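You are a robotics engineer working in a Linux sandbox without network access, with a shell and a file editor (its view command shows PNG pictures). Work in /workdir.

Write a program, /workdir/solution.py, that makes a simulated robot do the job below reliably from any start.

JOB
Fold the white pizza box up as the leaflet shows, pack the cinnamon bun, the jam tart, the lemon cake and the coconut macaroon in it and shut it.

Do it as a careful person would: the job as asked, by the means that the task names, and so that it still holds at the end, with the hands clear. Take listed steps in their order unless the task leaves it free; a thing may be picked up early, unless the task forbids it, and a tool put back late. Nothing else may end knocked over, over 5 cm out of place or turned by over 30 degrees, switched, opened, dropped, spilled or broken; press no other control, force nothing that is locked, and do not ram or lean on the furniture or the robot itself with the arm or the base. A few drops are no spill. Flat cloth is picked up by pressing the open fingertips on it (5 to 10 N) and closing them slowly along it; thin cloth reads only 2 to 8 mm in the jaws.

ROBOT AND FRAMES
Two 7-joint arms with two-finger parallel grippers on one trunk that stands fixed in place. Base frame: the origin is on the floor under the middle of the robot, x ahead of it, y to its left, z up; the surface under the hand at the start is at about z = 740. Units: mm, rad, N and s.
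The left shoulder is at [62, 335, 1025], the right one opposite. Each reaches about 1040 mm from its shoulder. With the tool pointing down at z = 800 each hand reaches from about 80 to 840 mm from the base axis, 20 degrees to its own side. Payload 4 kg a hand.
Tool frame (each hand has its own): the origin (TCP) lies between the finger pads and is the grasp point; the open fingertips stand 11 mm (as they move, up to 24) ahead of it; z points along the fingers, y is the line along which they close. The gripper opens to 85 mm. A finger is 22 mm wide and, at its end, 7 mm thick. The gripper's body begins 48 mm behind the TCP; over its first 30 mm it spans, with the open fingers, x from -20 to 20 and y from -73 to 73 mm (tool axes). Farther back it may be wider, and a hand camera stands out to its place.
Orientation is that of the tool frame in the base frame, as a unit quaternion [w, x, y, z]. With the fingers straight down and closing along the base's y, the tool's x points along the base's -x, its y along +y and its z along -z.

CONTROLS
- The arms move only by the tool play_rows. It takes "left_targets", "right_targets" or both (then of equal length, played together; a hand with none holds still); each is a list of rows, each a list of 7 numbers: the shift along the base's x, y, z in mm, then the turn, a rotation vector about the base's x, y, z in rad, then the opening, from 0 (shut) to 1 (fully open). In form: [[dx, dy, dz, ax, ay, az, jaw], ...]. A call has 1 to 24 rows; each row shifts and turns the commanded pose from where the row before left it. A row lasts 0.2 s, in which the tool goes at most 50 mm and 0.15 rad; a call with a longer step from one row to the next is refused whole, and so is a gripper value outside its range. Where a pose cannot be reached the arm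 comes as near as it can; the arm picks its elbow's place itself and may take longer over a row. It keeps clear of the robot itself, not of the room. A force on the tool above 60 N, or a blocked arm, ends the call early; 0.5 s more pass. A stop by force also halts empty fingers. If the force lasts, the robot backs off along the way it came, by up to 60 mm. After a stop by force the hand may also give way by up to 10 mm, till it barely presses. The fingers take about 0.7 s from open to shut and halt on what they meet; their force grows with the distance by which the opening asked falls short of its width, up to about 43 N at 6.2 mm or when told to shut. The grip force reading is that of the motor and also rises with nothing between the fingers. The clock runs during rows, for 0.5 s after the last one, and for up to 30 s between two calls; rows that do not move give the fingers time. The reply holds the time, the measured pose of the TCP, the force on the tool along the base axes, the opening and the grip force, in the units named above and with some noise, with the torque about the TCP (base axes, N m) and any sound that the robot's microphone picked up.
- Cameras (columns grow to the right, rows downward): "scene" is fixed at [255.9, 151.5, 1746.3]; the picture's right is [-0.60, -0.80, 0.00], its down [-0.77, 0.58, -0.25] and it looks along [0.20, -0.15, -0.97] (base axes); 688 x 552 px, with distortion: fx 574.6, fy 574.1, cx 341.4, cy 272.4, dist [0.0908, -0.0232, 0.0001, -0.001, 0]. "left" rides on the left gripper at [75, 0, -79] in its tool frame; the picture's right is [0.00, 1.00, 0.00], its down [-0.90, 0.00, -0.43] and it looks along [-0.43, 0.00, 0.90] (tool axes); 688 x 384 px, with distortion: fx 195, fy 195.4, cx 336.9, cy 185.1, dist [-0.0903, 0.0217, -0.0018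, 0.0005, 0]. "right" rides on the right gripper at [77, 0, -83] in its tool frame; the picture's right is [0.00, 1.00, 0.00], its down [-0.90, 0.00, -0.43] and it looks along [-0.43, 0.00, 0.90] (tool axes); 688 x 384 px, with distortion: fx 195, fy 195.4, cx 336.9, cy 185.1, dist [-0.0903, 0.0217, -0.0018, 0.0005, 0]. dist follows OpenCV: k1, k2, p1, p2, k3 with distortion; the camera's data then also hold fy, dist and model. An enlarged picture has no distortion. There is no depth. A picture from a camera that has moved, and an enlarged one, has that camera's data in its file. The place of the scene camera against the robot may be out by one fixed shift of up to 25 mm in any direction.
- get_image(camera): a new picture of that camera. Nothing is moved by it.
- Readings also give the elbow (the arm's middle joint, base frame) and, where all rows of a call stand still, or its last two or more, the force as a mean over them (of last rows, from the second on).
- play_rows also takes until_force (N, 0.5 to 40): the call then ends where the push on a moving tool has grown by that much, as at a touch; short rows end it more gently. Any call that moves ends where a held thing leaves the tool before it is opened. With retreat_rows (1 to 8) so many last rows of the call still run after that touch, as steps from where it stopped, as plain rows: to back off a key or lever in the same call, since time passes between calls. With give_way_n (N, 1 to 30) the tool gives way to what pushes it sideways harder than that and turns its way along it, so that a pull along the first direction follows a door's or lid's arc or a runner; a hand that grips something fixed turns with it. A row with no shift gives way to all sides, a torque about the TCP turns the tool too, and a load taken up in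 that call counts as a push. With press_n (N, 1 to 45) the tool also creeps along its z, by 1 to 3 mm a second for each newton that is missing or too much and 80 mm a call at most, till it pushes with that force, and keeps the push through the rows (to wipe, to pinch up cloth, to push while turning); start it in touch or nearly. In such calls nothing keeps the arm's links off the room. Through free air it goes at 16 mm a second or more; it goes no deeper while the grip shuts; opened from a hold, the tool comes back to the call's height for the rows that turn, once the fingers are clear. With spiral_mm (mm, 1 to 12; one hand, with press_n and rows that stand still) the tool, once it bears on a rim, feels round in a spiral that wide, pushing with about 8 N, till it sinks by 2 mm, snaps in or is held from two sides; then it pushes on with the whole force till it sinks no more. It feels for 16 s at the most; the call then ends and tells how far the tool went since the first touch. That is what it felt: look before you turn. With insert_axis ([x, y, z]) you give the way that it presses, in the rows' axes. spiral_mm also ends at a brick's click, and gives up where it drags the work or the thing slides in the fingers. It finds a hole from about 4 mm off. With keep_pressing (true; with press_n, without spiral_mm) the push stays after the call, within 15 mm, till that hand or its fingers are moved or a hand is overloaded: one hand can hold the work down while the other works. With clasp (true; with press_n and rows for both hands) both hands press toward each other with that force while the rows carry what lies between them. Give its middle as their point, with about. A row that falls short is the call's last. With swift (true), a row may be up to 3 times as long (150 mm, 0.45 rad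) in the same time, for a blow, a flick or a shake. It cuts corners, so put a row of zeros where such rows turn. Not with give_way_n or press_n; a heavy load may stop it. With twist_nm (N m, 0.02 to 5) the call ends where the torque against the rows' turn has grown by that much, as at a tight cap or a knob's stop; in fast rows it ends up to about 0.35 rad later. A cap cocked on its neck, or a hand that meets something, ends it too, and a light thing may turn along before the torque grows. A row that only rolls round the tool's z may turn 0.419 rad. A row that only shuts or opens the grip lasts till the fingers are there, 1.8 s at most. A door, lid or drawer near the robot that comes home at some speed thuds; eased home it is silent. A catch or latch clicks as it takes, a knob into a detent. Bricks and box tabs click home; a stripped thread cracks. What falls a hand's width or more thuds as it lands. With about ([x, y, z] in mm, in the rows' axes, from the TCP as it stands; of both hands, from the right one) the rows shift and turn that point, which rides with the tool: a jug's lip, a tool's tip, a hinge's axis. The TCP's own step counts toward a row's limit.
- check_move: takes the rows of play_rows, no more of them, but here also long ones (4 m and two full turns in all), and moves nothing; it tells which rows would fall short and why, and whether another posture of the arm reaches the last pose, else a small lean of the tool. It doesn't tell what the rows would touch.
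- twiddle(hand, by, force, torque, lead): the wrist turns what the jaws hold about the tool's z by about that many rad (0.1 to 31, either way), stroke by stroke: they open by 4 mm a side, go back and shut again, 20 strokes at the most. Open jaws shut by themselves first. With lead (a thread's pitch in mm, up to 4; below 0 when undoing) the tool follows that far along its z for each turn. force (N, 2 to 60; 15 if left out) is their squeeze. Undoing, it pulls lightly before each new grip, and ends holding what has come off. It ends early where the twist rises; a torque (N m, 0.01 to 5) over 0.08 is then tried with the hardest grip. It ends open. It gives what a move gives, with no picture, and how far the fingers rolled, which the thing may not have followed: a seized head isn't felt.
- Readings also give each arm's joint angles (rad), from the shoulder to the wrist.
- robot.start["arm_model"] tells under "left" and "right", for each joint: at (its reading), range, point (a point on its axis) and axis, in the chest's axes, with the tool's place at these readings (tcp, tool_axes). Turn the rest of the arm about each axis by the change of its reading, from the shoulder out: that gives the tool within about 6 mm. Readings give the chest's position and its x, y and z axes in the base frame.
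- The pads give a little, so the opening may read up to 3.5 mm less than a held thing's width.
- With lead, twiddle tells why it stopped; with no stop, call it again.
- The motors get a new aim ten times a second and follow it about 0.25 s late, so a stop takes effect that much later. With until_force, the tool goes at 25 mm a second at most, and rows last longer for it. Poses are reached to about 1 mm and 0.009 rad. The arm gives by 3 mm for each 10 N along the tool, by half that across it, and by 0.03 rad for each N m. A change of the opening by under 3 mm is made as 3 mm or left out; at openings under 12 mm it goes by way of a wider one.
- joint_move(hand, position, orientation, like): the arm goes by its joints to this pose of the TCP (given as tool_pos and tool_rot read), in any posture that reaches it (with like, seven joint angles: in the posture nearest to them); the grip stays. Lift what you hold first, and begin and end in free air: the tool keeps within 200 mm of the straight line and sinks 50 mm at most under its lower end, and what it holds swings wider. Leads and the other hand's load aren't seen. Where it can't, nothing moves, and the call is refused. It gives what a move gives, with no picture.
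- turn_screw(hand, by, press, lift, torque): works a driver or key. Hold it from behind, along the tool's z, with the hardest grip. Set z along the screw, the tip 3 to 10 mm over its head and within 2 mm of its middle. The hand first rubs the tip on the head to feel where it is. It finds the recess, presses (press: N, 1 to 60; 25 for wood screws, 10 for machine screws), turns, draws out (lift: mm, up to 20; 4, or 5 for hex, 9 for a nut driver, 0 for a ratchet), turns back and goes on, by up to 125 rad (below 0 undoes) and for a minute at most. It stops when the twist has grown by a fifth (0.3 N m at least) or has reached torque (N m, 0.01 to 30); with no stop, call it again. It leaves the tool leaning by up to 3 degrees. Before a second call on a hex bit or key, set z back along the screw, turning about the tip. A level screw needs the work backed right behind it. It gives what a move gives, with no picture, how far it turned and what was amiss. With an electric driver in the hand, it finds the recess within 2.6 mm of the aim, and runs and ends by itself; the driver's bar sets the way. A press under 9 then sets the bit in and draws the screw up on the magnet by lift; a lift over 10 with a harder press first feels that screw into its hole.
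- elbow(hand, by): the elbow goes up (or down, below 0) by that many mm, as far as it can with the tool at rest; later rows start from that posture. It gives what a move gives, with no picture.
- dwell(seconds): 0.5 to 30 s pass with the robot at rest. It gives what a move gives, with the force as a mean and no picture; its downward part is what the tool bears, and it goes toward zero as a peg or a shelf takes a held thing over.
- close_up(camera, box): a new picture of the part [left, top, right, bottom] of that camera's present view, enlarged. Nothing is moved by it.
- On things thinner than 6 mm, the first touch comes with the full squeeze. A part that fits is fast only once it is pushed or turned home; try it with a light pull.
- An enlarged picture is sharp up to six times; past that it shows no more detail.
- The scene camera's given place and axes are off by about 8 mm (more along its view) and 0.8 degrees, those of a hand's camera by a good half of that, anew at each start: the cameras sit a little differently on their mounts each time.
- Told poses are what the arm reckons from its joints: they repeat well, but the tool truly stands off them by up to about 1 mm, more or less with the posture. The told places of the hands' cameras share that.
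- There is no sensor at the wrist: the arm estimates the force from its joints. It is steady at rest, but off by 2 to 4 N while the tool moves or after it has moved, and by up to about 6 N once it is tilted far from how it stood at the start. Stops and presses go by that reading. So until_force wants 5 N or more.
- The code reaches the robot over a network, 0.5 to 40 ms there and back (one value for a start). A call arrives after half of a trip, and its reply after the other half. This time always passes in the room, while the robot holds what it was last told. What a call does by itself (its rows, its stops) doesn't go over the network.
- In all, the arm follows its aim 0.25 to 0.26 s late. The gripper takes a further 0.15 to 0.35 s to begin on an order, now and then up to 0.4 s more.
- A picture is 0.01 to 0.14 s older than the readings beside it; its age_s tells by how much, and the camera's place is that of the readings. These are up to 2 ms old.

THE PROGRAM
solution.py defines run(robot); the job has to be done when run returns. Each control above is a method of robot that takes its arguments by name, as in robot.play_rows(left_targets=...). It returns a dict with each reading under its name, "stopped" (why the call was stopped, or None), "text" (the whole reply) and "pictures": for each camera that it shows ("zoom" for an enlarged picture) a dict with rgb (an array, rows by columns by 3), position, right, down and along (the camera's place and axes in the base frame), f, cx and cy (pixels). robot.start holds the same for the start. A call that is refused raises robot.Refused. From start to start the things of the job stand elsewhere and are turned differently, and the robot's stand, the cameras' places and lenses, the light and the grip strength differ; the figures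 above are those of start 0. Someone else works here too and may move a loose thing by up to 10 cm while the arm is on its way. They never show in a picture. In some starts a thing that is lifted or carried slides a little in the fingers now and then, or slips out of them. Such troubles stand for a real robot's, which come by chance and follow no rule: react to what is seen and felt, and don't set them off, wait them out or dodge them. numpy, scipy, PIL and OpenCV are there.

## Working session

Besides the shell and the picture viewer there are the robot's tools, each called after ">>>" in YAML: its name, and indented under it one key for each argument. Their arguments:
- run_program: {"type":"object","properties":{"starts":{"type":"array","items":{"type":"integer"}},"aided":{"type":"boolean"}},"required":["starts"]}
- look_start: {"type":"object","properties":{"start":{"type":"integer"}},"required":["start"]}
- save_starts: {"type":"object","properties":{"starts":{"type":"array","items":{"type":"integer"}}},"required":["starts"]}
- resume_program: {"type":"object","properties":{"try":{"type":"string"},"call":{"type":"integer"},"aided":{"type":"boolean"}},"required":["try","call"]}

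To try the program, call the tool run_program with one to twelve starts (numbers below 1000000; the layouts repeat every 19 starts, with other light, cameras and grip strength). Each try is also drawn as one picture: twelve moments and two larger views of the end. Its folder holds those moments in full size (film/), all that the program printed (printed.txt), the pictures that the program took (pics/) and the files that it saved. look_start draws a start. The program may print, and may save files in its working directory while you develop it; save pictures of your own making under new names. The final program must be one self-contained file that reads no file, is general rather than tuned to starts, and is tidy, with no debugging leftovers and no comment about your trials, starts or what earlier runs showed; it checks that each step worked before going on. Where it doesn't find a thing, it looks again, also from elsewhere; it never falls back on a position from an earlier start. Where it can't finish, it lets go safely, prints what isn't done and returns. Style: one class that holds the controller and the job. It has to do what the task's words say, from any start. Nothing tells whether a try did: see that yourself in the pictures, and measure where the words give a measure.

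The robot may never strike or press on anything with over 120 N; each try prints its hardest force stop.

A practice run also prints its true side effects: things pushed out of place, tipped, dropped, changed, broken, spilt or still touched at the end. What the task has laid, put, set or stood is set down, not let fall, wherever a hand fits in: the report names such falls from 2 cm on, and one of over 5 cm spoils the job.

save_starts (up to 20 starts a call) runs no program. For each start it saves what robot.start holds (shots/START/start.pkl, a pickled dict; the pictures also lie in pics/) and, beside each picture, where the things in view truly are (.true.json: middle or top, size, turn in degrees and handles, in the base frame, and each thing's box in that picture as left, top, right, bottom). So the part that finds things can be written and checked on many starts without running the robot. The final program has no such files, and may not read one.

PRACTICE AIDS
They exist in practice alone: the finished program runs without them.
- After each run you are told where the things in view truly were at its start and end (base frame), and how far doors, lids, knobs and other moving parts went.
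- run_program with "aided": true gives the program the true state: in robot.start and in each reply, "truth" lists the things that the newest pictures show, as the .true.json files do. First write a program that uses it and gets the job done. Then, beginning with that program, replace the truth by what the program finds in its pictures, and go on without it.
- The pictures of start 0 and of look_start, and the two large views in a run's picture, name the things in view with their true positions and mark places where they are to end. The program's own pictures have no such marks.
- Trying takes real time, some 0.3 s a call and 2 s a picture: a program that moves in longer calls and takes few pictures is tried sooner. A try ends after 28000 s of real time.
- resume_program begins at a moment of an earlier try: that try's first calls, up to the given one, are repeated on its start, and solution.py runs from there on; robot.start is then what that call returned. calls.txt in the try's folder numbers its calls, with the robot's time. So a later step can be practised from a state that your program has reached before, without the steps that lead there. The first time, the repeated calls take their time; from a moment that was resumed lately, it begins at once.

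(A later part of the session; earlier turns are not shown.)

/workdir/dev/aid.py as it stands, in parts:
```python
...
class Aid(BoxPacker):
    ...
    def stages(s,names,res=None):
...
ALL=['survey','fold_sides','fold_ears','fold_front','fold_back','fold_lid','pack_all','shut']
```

```bash
cd /workdir && cat src/p0_head.py src/p1_model.py src/p2_arm.py
```

```text
"""Fold a flat pizza box, pack four pastries in it and shut it.

Lengths are in mm, angles in degrees and forces in N. Most places are given in the box frame:
its origin is on the table under the middle of the box's floor, y points to the lid, z up and
x to the robot's side. It is left-handed where the lid lies to the robot's left.
"""
import re
import time
from collections import namedtuple

import cv2
import numpy as np
from scipy import ndimage
from scipy.signal import fftconvolve
from scipy.spatial.transform import Rotation

TABLE = 740.0
CARD = 3.0
UP = np.array([0.0, 0.0, 1.0])
SHOULDER = {'left': np.array([62.0, 335.0, 1025.0]), 'right': np.array([62.0, -335.0, 1025.0])}
WRIST = 310.0
REACH = (255.0, 700.0)
LONGEST_LEAD = 29.0
NEAR, BACK, FAR, FRONT = 0, 90, 180, -90
EDGE_PUSHES = ((11.5, 1.3), (12, 3), (10, 0.5), (14, 2), (9, 5), (13, 1), (11, 4), (15, 0))
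CHART_LOW, CHART_HIGH, CHART_PITCH = (100, -900), (1000, 800), 4

Pose = namedtuple('Pose', 'place axes opening')
Panel = namedtuple('Panel', 'parent hinge way length outline')
Edges = namedtuple('Edges', 'numbers pixels along across fluted darkens')
Pastry = namedtuple('Pastry', 'name width radius tint leeway specks place')

PALEST_BOARD = (0.14, 0.23)
PASTRIES = (Pastry('cinnamon bun', 51, 25.0, (0.20, 0.26), 0.10, 0, (-28, 29)),
            Pastry('jam tart', 50, 20.0, (0.47, -0.20), 0.18, 0, (28, -27)),
            Pastry('lemon cake', 48, 24.0, (0.0, 0.42), 0.14, 0, (28, 29)),
            Pastry('coconut macaroon', 47, 22.5, (-0.03, -0.05), 0.09, 1, (-28, -27)))


class JobFailed(Exception):
    pass


def both_halves(half):
    return half + [(-x, y) for x, y in reversed(half)]


def blank():
    """The panels of the flat blank: each hangs on its parent and points from its hinge along way."""
    panels = {
        'floor': Panel(None, None, None, None, both_halves([(76.5, -81.7), (76.5, 81.6)])),
        'front': Panel('floor', (0, -81.7), FRONT, 49.1, both_halves([(78, -130.8), (78, -81.7)])),
        'top': Panel('front', (0, -130.8), FRONT, 6.6, both_halves([(73.7, -137.4), (73.7, -130.8)])),
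        'inner': Panel('top', (0, -137.4), FRONT, 46.9, both_halves(
            [(25, -184.3), (26.5, -187.4), (57.5, -187.4), (59, -184.3), (70.8, -184.3), (73.5, -137.4)])),
        'back': Panel('floor', (0, 81.6), BACK, 49.0, both_halves([(76.5, 81.6), (76.5, 130.6)])),
        'lid': Panel('back', (0, 130.6), BACK, 152.8, both_halves([(72.1, 130.6), (72.1, 283.4)])),
        'flap': Panel('lid', (0, 283.4), BACK, 41.6, both_halves([(67.3, 283.4), (55.7, 325)]))}
    for side, way in ((1, NEAR), (-1, FAR)):
        def mirrored(outline):
            return [(side * x, y) for x, y in outline][::side]
        panels['side', side] = Panel('floor', (side * 76.5, 0), way, 49.3, mirrored(
            [(76.5, -78.2), (125.8, -78.2), (125.8, 78.2), (76.5, 78.2)]))
        panels['front ear', side] = Panel(('side', side), (side * 102, -78.2), FRONT, 60.0, mirrored(
            [(80, -138.2), (113.7, -138.2), (123.7, -118.5), (123.7, -78.2), (80, -78.2)]))
        panels['back ear', side] = Panel(('side', side), (side * 102, 78.2), BACK, 56.1, mirrored(
            [(80, 78.2), (123.8, 78.2), (123.8, 114.9), (113.7, 134.3), (80, 134.3)]))
        panels['wing', side] = Panel('lid', (side * 72.1, 207), way, 41.5, mirrored(
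            [(72.1, 137), (81, 138.5), (89, 144), (97, 152), (106, 166), (113.6, 182), (113.6, 261),
             (72.1, 277.3)]))
    return panels


PANELS = blank()


def unit(azimuth):
    return np.array([np.cos(np.radians(azimuth)), np.sin(np.radians(azimuth)), 0.0])


def azimuth_of(vector):
    return np.degrees(np.arctan2(vector[1], vector[0]))


def at_most(vector, length):
    return vector * length / max(np.linalg.norm(vector), length)


def turn(vector):
    """The rotation matrix of a rotation vector in degrees."""
    return cv2.Rodrigues(np.radians(np.asarray(vector, float)))[0]


def down(camera, lean=0.0, toward=0.0):
    """Tool axes with the fingers down, the camera at one azimuth and the wrist leaned toward another."""
    return turn(lean * unit(toward + 90)) @ np.column_stack([unit(camera), unit(camera - 90), -UP])


def lookout(hand, ahead=0.0, aside=0.0, outward=0.0):
    """A pose high over the hand's own half of the table."""
    side = np.sign(SHOULDER[hand][1])
    return Pose(np.array([430 + ahead, (280 + aside) * side, TABLE + 290]), down(outward * side), 0.0)


def twist(hand, place, axes):
    """How far the camera is turned from pointing away from the shoulder."""
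    return azimuth_of(axes[:, 0]) - azimuth_of(place - SHOULDER[hand])


def tip_length(opening):
    """How far the fingertips stand ahead of the TCP."""
    return np.sqrt(57.5 ** 2 - (opening / 2 - 5.7) ** 2) - 33.0


def slope(way, angle):
    """Direction and outer normal of a panel that pointed along way and is raised by angle."""
    c, s, _ = unit(angle)
    return unit(way) * c + UP * s, unit(way) * s - UP * c


def folded(angles):
    """For each panel the rotation and shift that take it from the flat blank to its folded place."""
    places = {'floor': (np.eye(3), np.zeros(3))}
    for name, panel in PANELS.items():
        if panel.parent:
            rotation, shift = places[panel.parent]
            own = turn(angles[name] * unit(panel.way - 90))
            hinge = np.array([*panel.hinge, CARD / 2])
            places[name] = rotation @ own, shift + rotation @ (hinge - own @ hinge)
    return places


def inside(outline, points):
    """Which of the plane's points lie in the polygon."""
    x, y = points[..., 0], points[..., 1]
    odd = np.zeros(x.shape, bool)
    for (x0, y0), (x1, y1) in zip(outline, outline[1:] + outline[:1]):
        if y0 != y1:
            odd ^= ((y0 > y) != (y1 > y)) & (x < x0 + (y - y0) * (x1 - x0) / (y1 - y0))
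    return odd


def edge_spots():
    """Spots along the panels' edges: panel, place, outward direction, neighbouring panel and whether it's a crease."""
    spots = []
    outlines = [panel.outline for panel in PANELS.values()]
    for number, corners in enumerate(map(np.array, outlines)):
        for start, end in zip(corners, np.roll(corners, -1, 0)):
            count = int(np.linalg.norm(end - start) / 4)
            out = unit(azimuth_of(end - start) - 90)
            for index in range(count):
                place = np.append(start + (end - start) * (index + 0.5) / count, CARD / 2)
                mate = next((n for n, outline in enumerate(outlines) if inside(outline, place + 4.5 * out)), number)
                crease = bool(inside(outlines[mate], place + 0.5 * out))
                if not crease or index % 2:
                    spots.append((number, place, out, mate, crease))
    return [np.array(column) for column in zip(*spots)]


EDGE_PANEL, EDGE_PLACE, EDGE_OUT, EDGE_MATE, EDGE_CREASE = edge_spots()


def sample(image, pixels):
    """The image's values at pixel places (column, row), blended between pixels."""
    flat = np.ascontiguousarray(pixels, np.float32).reshape(len(pixels), -1, 2)
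    values = cv2.remap(image, flat, None, cv2.INTER_LINEAR, borderMode=cv2.BORDER_REPLICATE)
    return values.reshape(pixels.shape[:-1] + image.shape[2:])


def tints(rgb):
    """How much redder than green and how much greener than blue colours are, whatever their brightness."""
    return -np.diff(np.log(rgb + 12), axis=-1)


def level_grid(low, high, pitch, height):
    """Points of the base frame on a level plane, indexed by x and y."""
    x, y = np.meshgrid(np.arange(low[0], high[0], pitch), np.arange(low[1], high[1], pitch), indexing='ij')
    return np.stack([x, y, np.full(x.shape, TABLE + height)], -1)


class BoxPacker:
    """The controller and the job."""

    def __init__(self, robot):
        self.robot = robot
        self.state = robot.start
        self.aim = {hand: self.measured(hand) for hand in SHOULDER}
        self.mount = {hand: np.zeros(6) for hand in SHOULDER}
        self.fore, self.aft = 'left', 'right'
        self.box = None
        self.angles = {name: 0.0 for name, panel in PANELS.items() if panel.parent}
        self.holder = None
        self.clicks = 0
        self.room = None
        self.burden = None
        self.pastries = {}

    # ---------------------------------------------------------------- arms

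    @property
    def origin(self):
        return np.array([*self.box[:2], TABLE])

    @property
    def mirror(self):
        return np.array([1 if self.fore == 'left' else -1, 1, 1])

    @property
    def axes(self):
        return turn(self.box[2] * UP) * self.mirror

    def local(self, point):
        """A point of the base frame in the box frame."""
        return self.axes.T @ (point - self.origin)

    def call(self, control, **arguments):
        reply = getattr(self.robot, control)(**arguments)
        if 'left_tool_pos' in reply:
            self.state = reply
        self.clicks += sum(line.count('click') for line in reply['text'].split('\n') if 'heard' in line)
        return reply

    def wait(self, seconds):
        self.call('dwell', seconds=seconds)

    def measured(self, hand):
        axes = Rotation.from_quat(np.roll(self.state[hand + '_tool_rot'], -1)).as_matrix()
        opening = float(np.clip(self.state[hand + '_opening'], 0, 85))
        return Pose(np.array(self.state[hand + '_tool_pos']), axes, opening)

    def tip(self, hand):
        """The point between the fingertips, in the box frame."""
        place, axes, opening = self.measured(hand)
        return self.local(place + axes[:, 2] * tip_length(opening))

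    def push(self, hand):
        """The force that the hand exerts, in box axes."""
        return -self.axes.T @ self.state[hand + '_force']

    def holds(self, hand):
        return self.state[hand + '_opening'] > 1.0 and self.state[hand + '_finger_force'] > 0.6

    def give(self, hand, place, push):
        """How far the springy arm has to be aimed past a place to exert a push there."""
        force = self.axes @ push
        out = unit(azimuth_of(place - SHOULDER[hand]))
        sag = 0.3 + ((place - SHOULDER[hand]) @ out / 920) ** 2
        return at_most(force * [0.8, 0.8, sag] + 0.22 * (force[2] * out + (force @ out) * UP), LONGEST_LEAD)

    def reachable(self, hand, point, axes, pad):
        """The tool axes in the base frame, twisted and leaned as far as the arm needs to get to a point."""
        arm, axes = self.origin + self.axes @ point - SHOULDER[hand], self.axes @ axes
        wound = azimuth_of(axes[:, 0]) - azimuth_of(arm)
        axes = turn((wound - np.clip(wound, -158, 158)) * axes[:, 2]) @ axes
        for _ in range(80):
            span = np.linalg.norm(arm - axes @ (pad + (WRIST + 20) * UP))
            if REACH[0] <= span <= REACH[1]:
                break
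            axes = turn(0.5 * np.sign(REACH[0] - span) * unit(azimuth_of(arm) + 90)) @ axes
        return axes

    def pose(self, hand, point, axes, opening=0.0, pad=(0, 0, 0), push=(0, 0, 0)):
        """The pose that puts the fingertips, or the spot pad beside them, on a point of the box frame."""
        point, axes = self.origin + self.axes @ point, self.reachable(hand, point, axes, pad)
        place = point - axes @ (pad + tip_length(opening) * UP) + self.give(hand, point, push)
        return Pose(place, axes * [1, self.mirror[0], 1], opening)

    @staticmethod
    def rows(last, poses, step, swing):
        """Rows that lead from the last pose through the others, each with the pose at which it ends."""
        rows = []
        for pose in poses:
            shift = pose.place - last.place
            spin = Rotation.from_matrix(pose.axes @ last.axes.T).as_rotvec(degrees=True)
            count = max(1, int(np.ceil(max(np.linalg.norm(shift) / step, np.linalg.norm(spin) / swing) - 1e-3)))
            row = [*(shift / count).tolist(), *np.radians(spin / count).tolist(), float(pose.opening / 85)]
            for part in np.arange(1, count + 1) / count:
                rows.append((row, Pose(last.place + shift * part, turn(spin * part) @ last.axes, pose.opening)))
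            last = pose
        return rows

    def play(self, paths, step=40.0, swing=8.0, laden=None, **options):
        """Moves the hands along their paths together. Tells whether they went all the way."""
        rows = {hand: self.rows(self.aim[hand], poses, step, swing) for hand, poses in paths.items()}
        count = max(map(len, rows.values()))
        for own in rows.values():
            row, pose = own[-1]
            own += [([0.0] * 6 + row[6:], pose)] * (count - len(own))
        for first in range(0, count, 24):
            part = {hand: own[first:first + 24] for hand, own in rows.items()}
            targets = {hand + '_targets': [row for row, _ in own] for hand, own in part.items()}
            reply = self.call('play_rows', **targets, **options)
            self.aim.update({hand: own[-1][1] for hand, own in part.items()})
            if not reply['stopped'] and 'out of reach' not in reply['text']:
                continue
            for hand in SHOULDER if 'now the measured one' in reply['text'] else paths:
                self.aim[hand] = self.measured(hand)._replace(opening=self.aim[hand].opening)
            if self.holder and self.holder not in paths:
                self.bear_down()
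            if 'left the tool' in str(reply['stopped']):
                self.wait(1)
                if laden is None or self.holds(laden):
                    done = first + int(re.search(r'row (\d+)|$', reply['text']).group(1) or 1) - 1
                    rest = {hand: [pose for _, pose in own[done:]] for hand, own in rows.items()}
                    return self.play(rest, step, swing, laden, **options)
            return False
        return True

    def move(self, hand, *poses, **options):
        return self.play({hand: poses}, **options)

    def haul(self, hand, *poses, **options):
        """Moves a hand that holds something. Tells whether it got there with it."""
        return self.move(hand, *poses, laden=hand, **options) and self.holds(hand)

    def grip(self, hand, opening):
        self.move(hand, *[self.aim[hand]._replace(opening=opening)] * 3)

    def risen(self, hand, height):
        """The present pose with the fingertips at least so high over the table."""
        place, axes, opening = self.aim[hand]
        return Pose(np.array([*place[:2], max(place[2], TABLE + tip_length(0) + height)]), axes, opening)

    def swing_to(self, hand, pose):
        """Goes to a pose by the joints, into the posture with the elbow up and the wrist unwound."""
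        sign = 1 if hand == 'right' else -1
        heading = azimuth_of(pose.place - SHOULDER[hand])
        like = [sign * np.radians(heading), 0.6, 0.0, 1.4, 0.0, 1.1, sign * np.radians(twist(hand, *pose[:2]))]
        self.call('joint_move', hand=hand, position=pose.place.tolist(), like=[float(q) for q in like],
                  orientation=np.roll(Rotation.from_matrix(pose.axes).as_quat(), 1).tolist())
        self.aim[hand] = pose._replace(opening=self.aim[hand].opening)

    def bear_down(self):
        """Makes the hand that pins the card press on it, unless it already does."""
        for _ in range(2):
            if self.push(self.holder)[2] > -22:
                self.trim({self.holder: -28 * UP})

    def trim(self, pushes):
        """Corrects the hands' aims so that they exert the given pushes."""
        paths = {}
        for hand, push in pushes.items():
            place = self.measured(hand).place
            lead = self.aim[hand].place + self.give(hand, place, push - self.push(hand)) - place
            paths[hand] = [self.aim[hand]._replace(place=place + at_most(lead, LONGEST_LEAD))]
        self.play(paths, step=5)
```

```bash
cd /workdir && cat > dev/e1.py <<'E'
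def run(robot):
    Aid(robot).stages(ALL)
E
bash dev/mk.sh 2>&1 | tail -30; cat src/p4_look.py src/p5_fold.py
```

```text
real 17 sim 754.0000000000015 531 133

    def calibrate(self):
        """Looks at the flat blank from many sides with both cameras and fits their mounts to it."""
        views = []
        for hand, end, y in ((self.aft, 1, 270), (self.fore, -1, -130)):
            self.retire(*set(SHOULDER) - {hand})
            for point, camera in (((0, 30 * end, 150), 90 * end), ((0, y, 170), 135 * end), ((0, y, 60), FAR),
                                  ((0, y + 60 * end, 80), -90 * end), ((0, y / 2, 150), FAR)):
                self.move(hand, self.pose(hand, point, down(camera)))
                views.append(self.picture(hand))
        self.fit(views, mounts=True, spans=(20, 14, 10, 6, 4, 3, 3))
        return views

    def survey(self):
        """Finds the blank, calibrates both hand cameras on it and maps the free table."""
        for hand in sorted(SHOULDER, key=lambda each: self.aim[each].place[1] * SHOULDER[each][1]):
            self.swing_to(hand, lookout(hand))
        for ahead in (0, 70, -70):
            self.mount = {hand: np.zeros(6) for hand in SHOULDER}
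            wide = []
            for outward in (0, 70):
                self.play({hand: [lookout(hand, ahead, 0, outward)] * 3 for hand in SHOULDER})
                wide += [self.picture(hand) for hand in SHOULDER]
            self.search(wide, (250, -450), (730, 350), np.arange(0, 360, 2.5))
            self.fit(wide, mounts=True)
            if max(self.agreement(view).sum() for view in wide) < 60:
                continue
            self.fore, self.aft = ('left', 'right') if unit(self.box[2])[0] < 0 else ('right', 'left')
            close = self.calibrate()
            shares = [self.share([view]) for view in close]
            self.log(f'survey {[round(100 * share) for share in shares]}', [])
            if min(shares) > 0.5:
                self.chart(wide + close)
                return
        raise JobFailed('the flat box is not to be seen')

    def share(self, views):
        """The share of the box's edges that the views show where they should."""
        found = np.concatenate([self.agreement(view) for view in views])
        return found.sum() / max(len(found), 40)

    def merit(self, views):
        return sum(np.sum(self.agreement(view) - 0.4) for view in views)

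    def scan(self, views, name, expected):
        """Sets a crease to the angle that fits the views best."""
        merits = {}
        pitch = 1.0 if name in ('back', 'lid') else 2.0
        for angle in np.arange(-50 if 'ear' in name[0] else 0, max(expected, 55) + 14, pitch):
            self.angles[name] = angle
            merits[angle] = self.merit(views) - np.sqrt(2 * abs(angle - expected) + 8)
        self.angles[name] = max(merits, key=merits.get)

    def settle(self, views, creases=(), states=()):
        """Fits the box to the views, in each likely state, from where it was and from wherever else it may be."""
        box, angles = self.box, self.angles
        fits = []
        for state in states or [angles]:
            self.angles = state
            self.search(views, box[:2] - 128, box[:2] + 132, box[2] + np.arange(-36, 37, 3))
            moved = np.linalg.norm((self.box - box) * (1, 1, 3)) > 6
            for doubt, start in [(0, box)] + [(8, self.box)] * int(moved):
                self.box, self.angles = start, dict(state)
                self.fit(views, creases, spans=(7, 4))
                for name in creases:
                    self.scan(views, name, state[name])
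                self.fit(views, creases, spans=(4, 3))
                fits.append((self.merit(views) - doubt, self.box, self.angles))
        _, self.box, self.angles = max(fits, key=lambda fit: fit[0])
        if self.share(views) > 0.45:
            return True
        self.box, self.angles = box, angles
        return False

    def look(self, hand, *creases, states=()):
        """Measures anew where the box is and how the named creases stand, if need be from higher up."""
        away = 50 if hand == self.aft else -50
        for shift in ((0, 0), (70, away), (-140, 0), None):
            if self.settle([self.picture(each) for each in SHOULDER if each in (hand, self.holder)], creases, states):
                return
            if shift:
                self.move(hand, self.risen(hand, 240), self.pose(hand, (*self.tip(hand)[:2] + shift, 240), down(FAR)))
        raise JobFailed('the box is not to be seen')

    def inspect(self, hand, y, camera, *creases, height=130, states=()):
        """Looks at the box from above its middle line."""
        self.move(hand, self.risen(hand, height - 40), self.pose(hand, (0, y, height), down(camera)))
        self.look(hand, *creases, states=states)

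    def spot_pastry(self, view, pastry, middle, reach, shun=()):
        """The likeliest place of a pastry within reach of a middle, and how much it looks like it there."""
        grid = level_grid(middle[:2] - reach - 36, middle[:2] + reach + 36, 1.0, 22)
        rgb = sample(view['rgb'], self.project(view, grid))
        tint = cv2.GaussianBlur(tints(rgb), (0, 0), 1.5)
        rise = np.gradient(tint, axis=0) + 1j * np.gradient(tint, axis=1)
        rise *= self.in_sight(view, grid)[..., None] / np.sqrt(np.sum(abs(rise) ** 2, -1, keepdims=True) + 0.008 ** 2)
        around = np.add.outer(np.arange(-36, 37), 1j * np.arange(-36, 37))[..., None]
        radius = abs(around)

        def mean(image, weight, factor=1):
            return fftconvolve(image, factor * weight / weight.sum(), 'same').real

        rim = mean(rise, np.exp(-((radius - pastry.radius) / 1.5) ** 2), np.exp(-1j * np.angle(around)))
        own = mean(np.minimum(tint, 0.75), (radius > 8) & (radius < 18))
        beside = np.maximum(mean(np.minimum(tint, 0.45), (radius > 28) & (radius < 36)), PALEST_BOARD)
        off_tint = np.linalg.norm(own - beside - pastry.tint, axis=-1)
        score = np.linalg.norm(rim, axis=-1) - 3 * np.maximum(off_tint - pastry.leeway, 0)
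        if pastry.specks and view['f'] > 2 * (view['position'][2] - TABLE):
            xx, xy, yy = (ndimage.gaussian_filter(np.log(rgb[..., 2] + 12), 1.1, order)
                          for order in ((2, 0), (1, 1), (0, 2)))
            specks = ndimage.maximum_filter((xx + yy) / 2 - np.hypot((xx - yy) / 2, xy), 7)
            specks = np.clip(specks / 0.008 - 0.7, 0, 1)[..., None]
            score += (mean(specks, radius < 23) - mean(specks, (radius > 25) & (radius < 33)))[..., 0]
        for place in shun:
            score[np.linalg.norm(grid - place, axis=-1) < 25] = 0
        score, grid = score[36:-36, 36:-36], grid[36:-36, 36:-36]
        return grid[np.unravel_index(score.argmax(), score.shape)], score.max()

    # ---------------------------------------------------------------- handling the card

    def retire(self, *hands):
        """Takes hands up and away to their own sides."""
        height = max(self.outline(*PANELS)[:, 2].max() + 35, 130)
        self.play({hand: [self.risen(hand, height), lookout(hand, -30, 200)] for hand in hands})

    def hold(self, hand, y):
        """Pins the card to the table with shut fingers, at y on the box's middle line."""
        if self.holder == hand and np.linalg.norm(self.tip(hand)[:2] - (0, y)) < 10:
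            self.bear_down()
            return
        self.let_go()
        way = FRONT if hand == self.fore else BACK
        axes = down(way, 24, way)
        other = self.aft if hand == self.fore else self.fore
        if not self.holds(other) and (self.tip(other)[1] - y) * np.sign(way) > -160:
            self.move(other, self.risen(other, 90), self.pose(other, (0, y, 130) - 170 * unit(way), down(FAR)))
        self.move(hand, self.risen(hand, 90), self.pose(hand, (0, y, 110), axes))
        self.look(hand)
        self.move(hand, self.pose(hand, (0, y, 85), axes), self.pose(hand, (0, y, 14), axes), step=25)
        self.holder = hand
        self.move(hand, self.pose(hand, (0, y, 6.5), axes, push=-28 * UP), step=6)
        self.trim({hand: -28 * UP})
        self.log('hold', [hand])

    def let_go(self):
        """Lifts the hand that pins the card."""
        if self.holder:
            hand, self.holder = self.holder, None
            here = self.aim[hand]._replace(place=self.measured(hand).place)
            self.move(hand, *[here._replace(place=here.place + z * UP) for z in (0, 5, 15, 100)], step=25)

    def edge_grip(self, hand, edge, way, opening, slant):
        """Tool axes with which a slanted pad meets a cut edge with its lower corner first, and that pad."""
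        out, camera = unit(way), BACK if way in (NEAR, FAR) else FAR
        pad = np.array([0, opening / 2 * np.sign(unit(camera - 90) @ out), 0])

        def flaw(axes):
            skew, dip, lean = -np.degrees([axes[:, 0] @ out, axes[2, 0], axes[:, 2] @ out])
            return abs(np.sign(skew) * dip - slant) + 0.5 * abs(abs(skew) - slant - 0.7) + 0.4 * abs(lean - 12)

        choices = [turn(roll * out) @ down(camera + side * (slant + 0.7), 12, way)
                   for roll in np.arange(-15, 15, 0.5) for side in (1, -1)]
        return min((self.axes.T @ self.reachable(hand, edge, axes, pad) for axes in choices), key=flaw), pad

    def lift_edge(self, hand, name, y, force, slant):
        """Raises a lying panel by pushing on its cut edge with the pad of an open finger and dragging that up."""
        panel = PANELS[name]
        out, opening = unit(panel.way), 56
        hinge = np.array([panel.hinge[0], y, 0])
        axes, pad = self.edge_grip(hand, hinge + panel.length * out, panel.way, opening, slant)

        def at(radius, height, push=(0, 0, 0)):
            return self.pose(hand, hinge + radius * out + height * UP, axes, opening, pad, push)

        radius, gap, _ = panel.length * unit(max(self.angles[name], 0))
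        height = max(gap - 5, 0)
        ground = -5 * UP * (height == 0)
        self.move(hand, self.risen(hand, 80), at(radius + 8, 80), at(radius + 8, height + 8))
        self.move(hand, at(radius + 8, height, ground), at(radius, height, ground),
                  at(radius - 2, height, ground - 8 * out), step=4)
        for _ in range(2):
            ground[2] = min(ground[2], self.push(hand)[2]) if height == 0 else self.push(hand)[2]
            self.trim({hand: ground - force * out, self.holder: force / 4 * out - 32 * UP})
        self.log('push')
        reached, trace = 0.0, ''
        for _ in range(20):
            contact = self.tip(hand) + axes @ pad - hinge
            edge = contact + (gap - height) * UP
            angle = azimuth_of((edge @ out, edge[2]))
            along, under = slope(panel.way, angle)
            pressure = -self.push(hand) @ along
            trace += f' |{angle:.0f} r{edge @ along:.0f} N{pressure:.0f} T{-self.push(hand) @ under:.0f}'
            if pressure < 0.35 * force or edge @ along < panel.length - 12:
                break
            reached = angle
            if angle > 55:
                break
            step = self.give(hand, self.aim[hand].place, 0.7 * (pressure - force) * along)
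            step -= self.axes @ slope(panel.way, angle + 3)[1] * (4 if angle < 22 else 7)
            self.move(hand, self.aim[hand]._replace(place=self.aim[hand].place + step), step=3)
        self.say(trace)
        pinned = self.aim[self.holder]
        eased = self.measured(self.holder).place + self.give(self.holder, pinned.place, -28 * UP)
        self.play({hand: [at(contact @ out, contact[2] + 3), at(panel.length + 14, contact[2] + 15)],
                   self.holder: [pinned._replace(place=eased)]}, step=15)
        self.angles[name] = max(self.angles[name], (0.5 if name == 'inner' else 0.6) * reached - 9)
        self.look(hand)

    def bend(self, hand, name, y, top):
        """Pushes a lifted side panel over to the angle top and keeps it there till the crease has set."""
        panel, start = PANELS[name], min(self.angles[name], 75)
        out, hinge = unit(panel.way), np.array([panel.hinge[0], y, CARD / 2])
        axes = down(BACK, 26, BACK)
        corners = np.array([(x, side * y, -z) for x in (-8, 8) for side in (1, -1)
                            for y, z in ((5.5, 0), (11, 6.5), (12.5, 11))]) @ axes.T

        def at(angle, force, off=(0, 0, 0)):
            along, under = slope(panel.way, angle)
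            if angle < 95:
                point = hinge + panel.length * along + CARD / 2 * under + 12.5 * out
                point[2] = max(point[2] - 15, 5)
                return self.pose(hand, point + off, axes, push=-force * out)
            corner = corners[np.argmin(corners @ under)] * [1, 0, 1]
            return self.pose(hand, hinge + (panel.length - 8) * along + CARD / 2 * under - corner, axes,
                             push=-force * under)

        self.move(hand, self.risen(hand, 55), at(start, 0, 12 * out + 45 * UP), at(start, 0, 9 * out))
        if self.move(hand, *[at(angle, 5) for angle in np.linspace(start, 90, 5)], step=15, until_force=25):
            self.move(hand, *[at(angle, 5) for angle in np.linspace(105, top, 5)], step=15)
            self.log('bent', [hand])
            self.wait(5)
            self.move(hand, *[at(angle, 0) for angle in np.linspace(top, 0.6 * top - 15, 5)], step=20)
            self.angles[name] = 0.57 * top
        self.move(hand, self.pose(hand, self.tip(hand) + 6 * out, axes))

    def turn_ear(self, hand, name, top):
        """Sweeps a shut hand round an ear's upright hinge till the ear is turned in by top."""
        panel = PANELS[name]
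        side, end = name[1], unit(panel.way)[1]
        hinge = np.array([side * 77, panel.hinge[1], 8])
        axes = down(panel.way)

        def at(angle, rise=0):
            c, s, _ = unit(angle)
            along, behind = np.array([-side * s, end * c, 0]), np.array([side * c, end * s, 0])
            finger = max(11 * abs(s) + 5.5 * abs(c), 7 * abs(s) + 22 * abs(c))
            return self.pose(hand, hinge + 40 * along + (CARD / 2 + finger) * behind + rise * UP, axes)

        start = self.angles[name] - 22
        self.move(hand, self.risen(hand, 75), at(start, 70), at(start, 10))
        self.move(hand, *map(at, np.linspace(start, top, 13)), step=20)
        self.log('ear', [hand])
        self.wait(5)
        self.move(hand, *map(at, np.linspace(top, 75, 7)), at(75, 70), step=25)

    def end_pose(self, hand, name, chain, lean, opening=0.0):
        """The grip on the panel at one end of the blank, with the wall that carries it raised by chain."""
        panel = PANELS[name]
        root = np.array([0, np.sign(panel.hinge[1]) * 81.6, CARD / 2])
        radius = abs(panel.hinge[1]) - 81.6 + min(chain / 10, 1)
        point = root + radius * slope(panel.way, chain)[0] + 16 * slope(panel.way, 90 - lean)[0]
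        return self.pose(hand, point, down(FAR, lean, panel.way), opening)

    def scoop(self, hand, name):
        """Slips one finger under the lifted panel at an end of the blank and pinches that panel."""
        panel = PANELS[name]
        out, hinge = unit(panel.way), np.array([*panel.hinge, 0])
        axes = down(FAR, 30, panel.way)

        def at(radius, height, opening):
            pad = (0, np.sign(axes[:, 1] @ out) * opening / 2, 0)
            return self.pose(hand, hinge + radius * out + height * UP, axes, opening, pad)

        start = panel.length + 12
        self.move(hand, self.risen(hand, 55), *[at(start, 50, 36)] * 2, at(start, 6, 36), step=25)
        self.move(hand, at(panel.length - 14, 7, 36), at(20, 10, 36), at(16, 12, 28), at(13, 13, 20), at(11, 14, 12),
                  *[self.end_pose(hand, name, 0, 30)] * 4, step=9)
        self.log('scoop', [hand])

    def pinch_from_above(self, hand, name):
        """Pinches the panel at an end of the blank where it already stands up."""
        panel = PANELS[name]
        above = self.pose(hand, (*panel.hinge, 75) + 27 * unit(panel.way), down(FAR, 20, panel.way), 44)
        self.move(hand, above, above, self.end_pose(hand, name, 0, 20, 44), step=25)
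        self.grip(hand, 0)
        self.log('pinch', [hand])

    def spots(self, places, x, y):
        """Where a point of the box frame is with the box at each of many places, as complex numbers."""
        return places[:, :2] @ (1, 1j) + complex(self.mirror[0] * x, y) * np.exp(1j * np.radians(places[:, 2]))

    def lack(self, places, x, y, need):
        """By how much the free room round that point falls short of the need."""
        cell = (self.spots(places, x, y) - complex(*CHART_LOW)) / CHART_PITCH
        return np.maximum(need - ndimage.map_coordinates(self.room, [cell.real, cell.imag], order=1), 0)

    def best_place(self, stages):
        """The place for the box where weighted stages of work have room and are in easy reach."""
        square = 180 * round(self.box[2] / 180)
        places = np.stack(np.meshgrid(self.box[0] + np.arange(-200, 201, 10), self.box[1] + np.arange(-300, 301, 10),
                                      square + np.arange(-30, 31, 3.0)), -1).reshape(-1, 3)
        places = np.vstack([self.box, places])

        cost = 0.004 * np.sum((places - self.box) ** 2, 1) + 3 * (places[:, 2] - square) ** 2
        middle = [(x, y) for x in (-76, 0, 76) for y in range(-80, 290, 60)]
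        for x, y in middle + both_halves([(114, 182), (114, 261), (56, 325)]):
            cost += 4 * self.lack(places, x, y, 15) ** 2 + self.lack((places + self.box) / 2, x, y, 0) ** 2
        for weight, spaces, reaches in stages:
            cost += 8 * weight * sum(self.lack(places, *space) ** 2 for space in spaces)
            for hand, x, y in reaches:
                span = abs(self.spots(places, x, y) - complex(*SHOULDER[hand][:2]))
                cost += weight * (0.05 * (span - span.clip(340, 600)) ** 2 + (span - span.clip(285, 685)) ** 2)
        return places[np.argmin(cost) if cost[0] - cost.min() > 150 else 0]

    def straddle(self, hand, wall, axes):
        """Lowers the open fingers on both sides of a spot of a wall."""
        self.move(hand, *[self.pose(hand, (*wall, z), axes, 40) for z in (75, 75, 22)], step=25)

    def draw_box(self, hand, wall, axes, opening, target):
        """Takes the box by a spot of a wall and draws it over the table toward a place."""
        self.straddle(hand, wall, axes)
        self.grip(hand, opening)
        grip, path = self.aim[hand], []
        for part in np.linspace(0, 1, 7):
            x, y, yaw = part * (target - self.box)
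            rotation = turn(yaw * UP)
            path.append(Pose(self.origin + (x, y, 0) + rotation @ (grip.place - self.origin),
                             rotation @ grip.axes, opening))
        self.haul(hand, *path, step=15, swing=3)
        done = np.argmin([np.linalg.norm(pose.place - self.aim[hand].place) for pose in path]) / 6
        self.log(f'slid {self.box} {target}', [hand])
        self.box = self.box + done * (target - self.box)
        self.grip(hand, 40)

    def slide_box(self, hand, wall, camera, opening, target):
        """Slides the box to a place and checks that it is there."""
        for _ in range(3):
            if np.linalg.norm((target - self.box) * (1, 1, 3)) < 15:
                return
            self.let_go()
            self.retire(*set(SHOULDER) - {hand})
            self.draw_box(hand, wall, down(camera), opening, target)
            self.inspect(hand, 2 * wall[1] if camera == BACK else -20, camera)

    def pull_free(self, side, target):
        """Holds down what lies on the blank and draws the blank out from under it by a raised side."""
        x, y, _ = self.local(self.burden)
        above, pinning = (self.pose(self.aft, (x, y, z), down(FAR), push=-force * UP) for z, force in ((130, 0), (2, 14)))
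        self.move(self.aft, self.risen(self.aft, 130), above)
        self.move(self.aft, pinning, step=12)
        self.log('burden', [self.aft])
        self.let_go()
        self.draw_box(self.fore, (side * 76.5, -25), down(FRONT, 20, FRONT), 0, target)
        self.move(self.aft, above, step=20)
        self.retire(self.fore)
        self.inspect(self.aft, 150, FAR)
```

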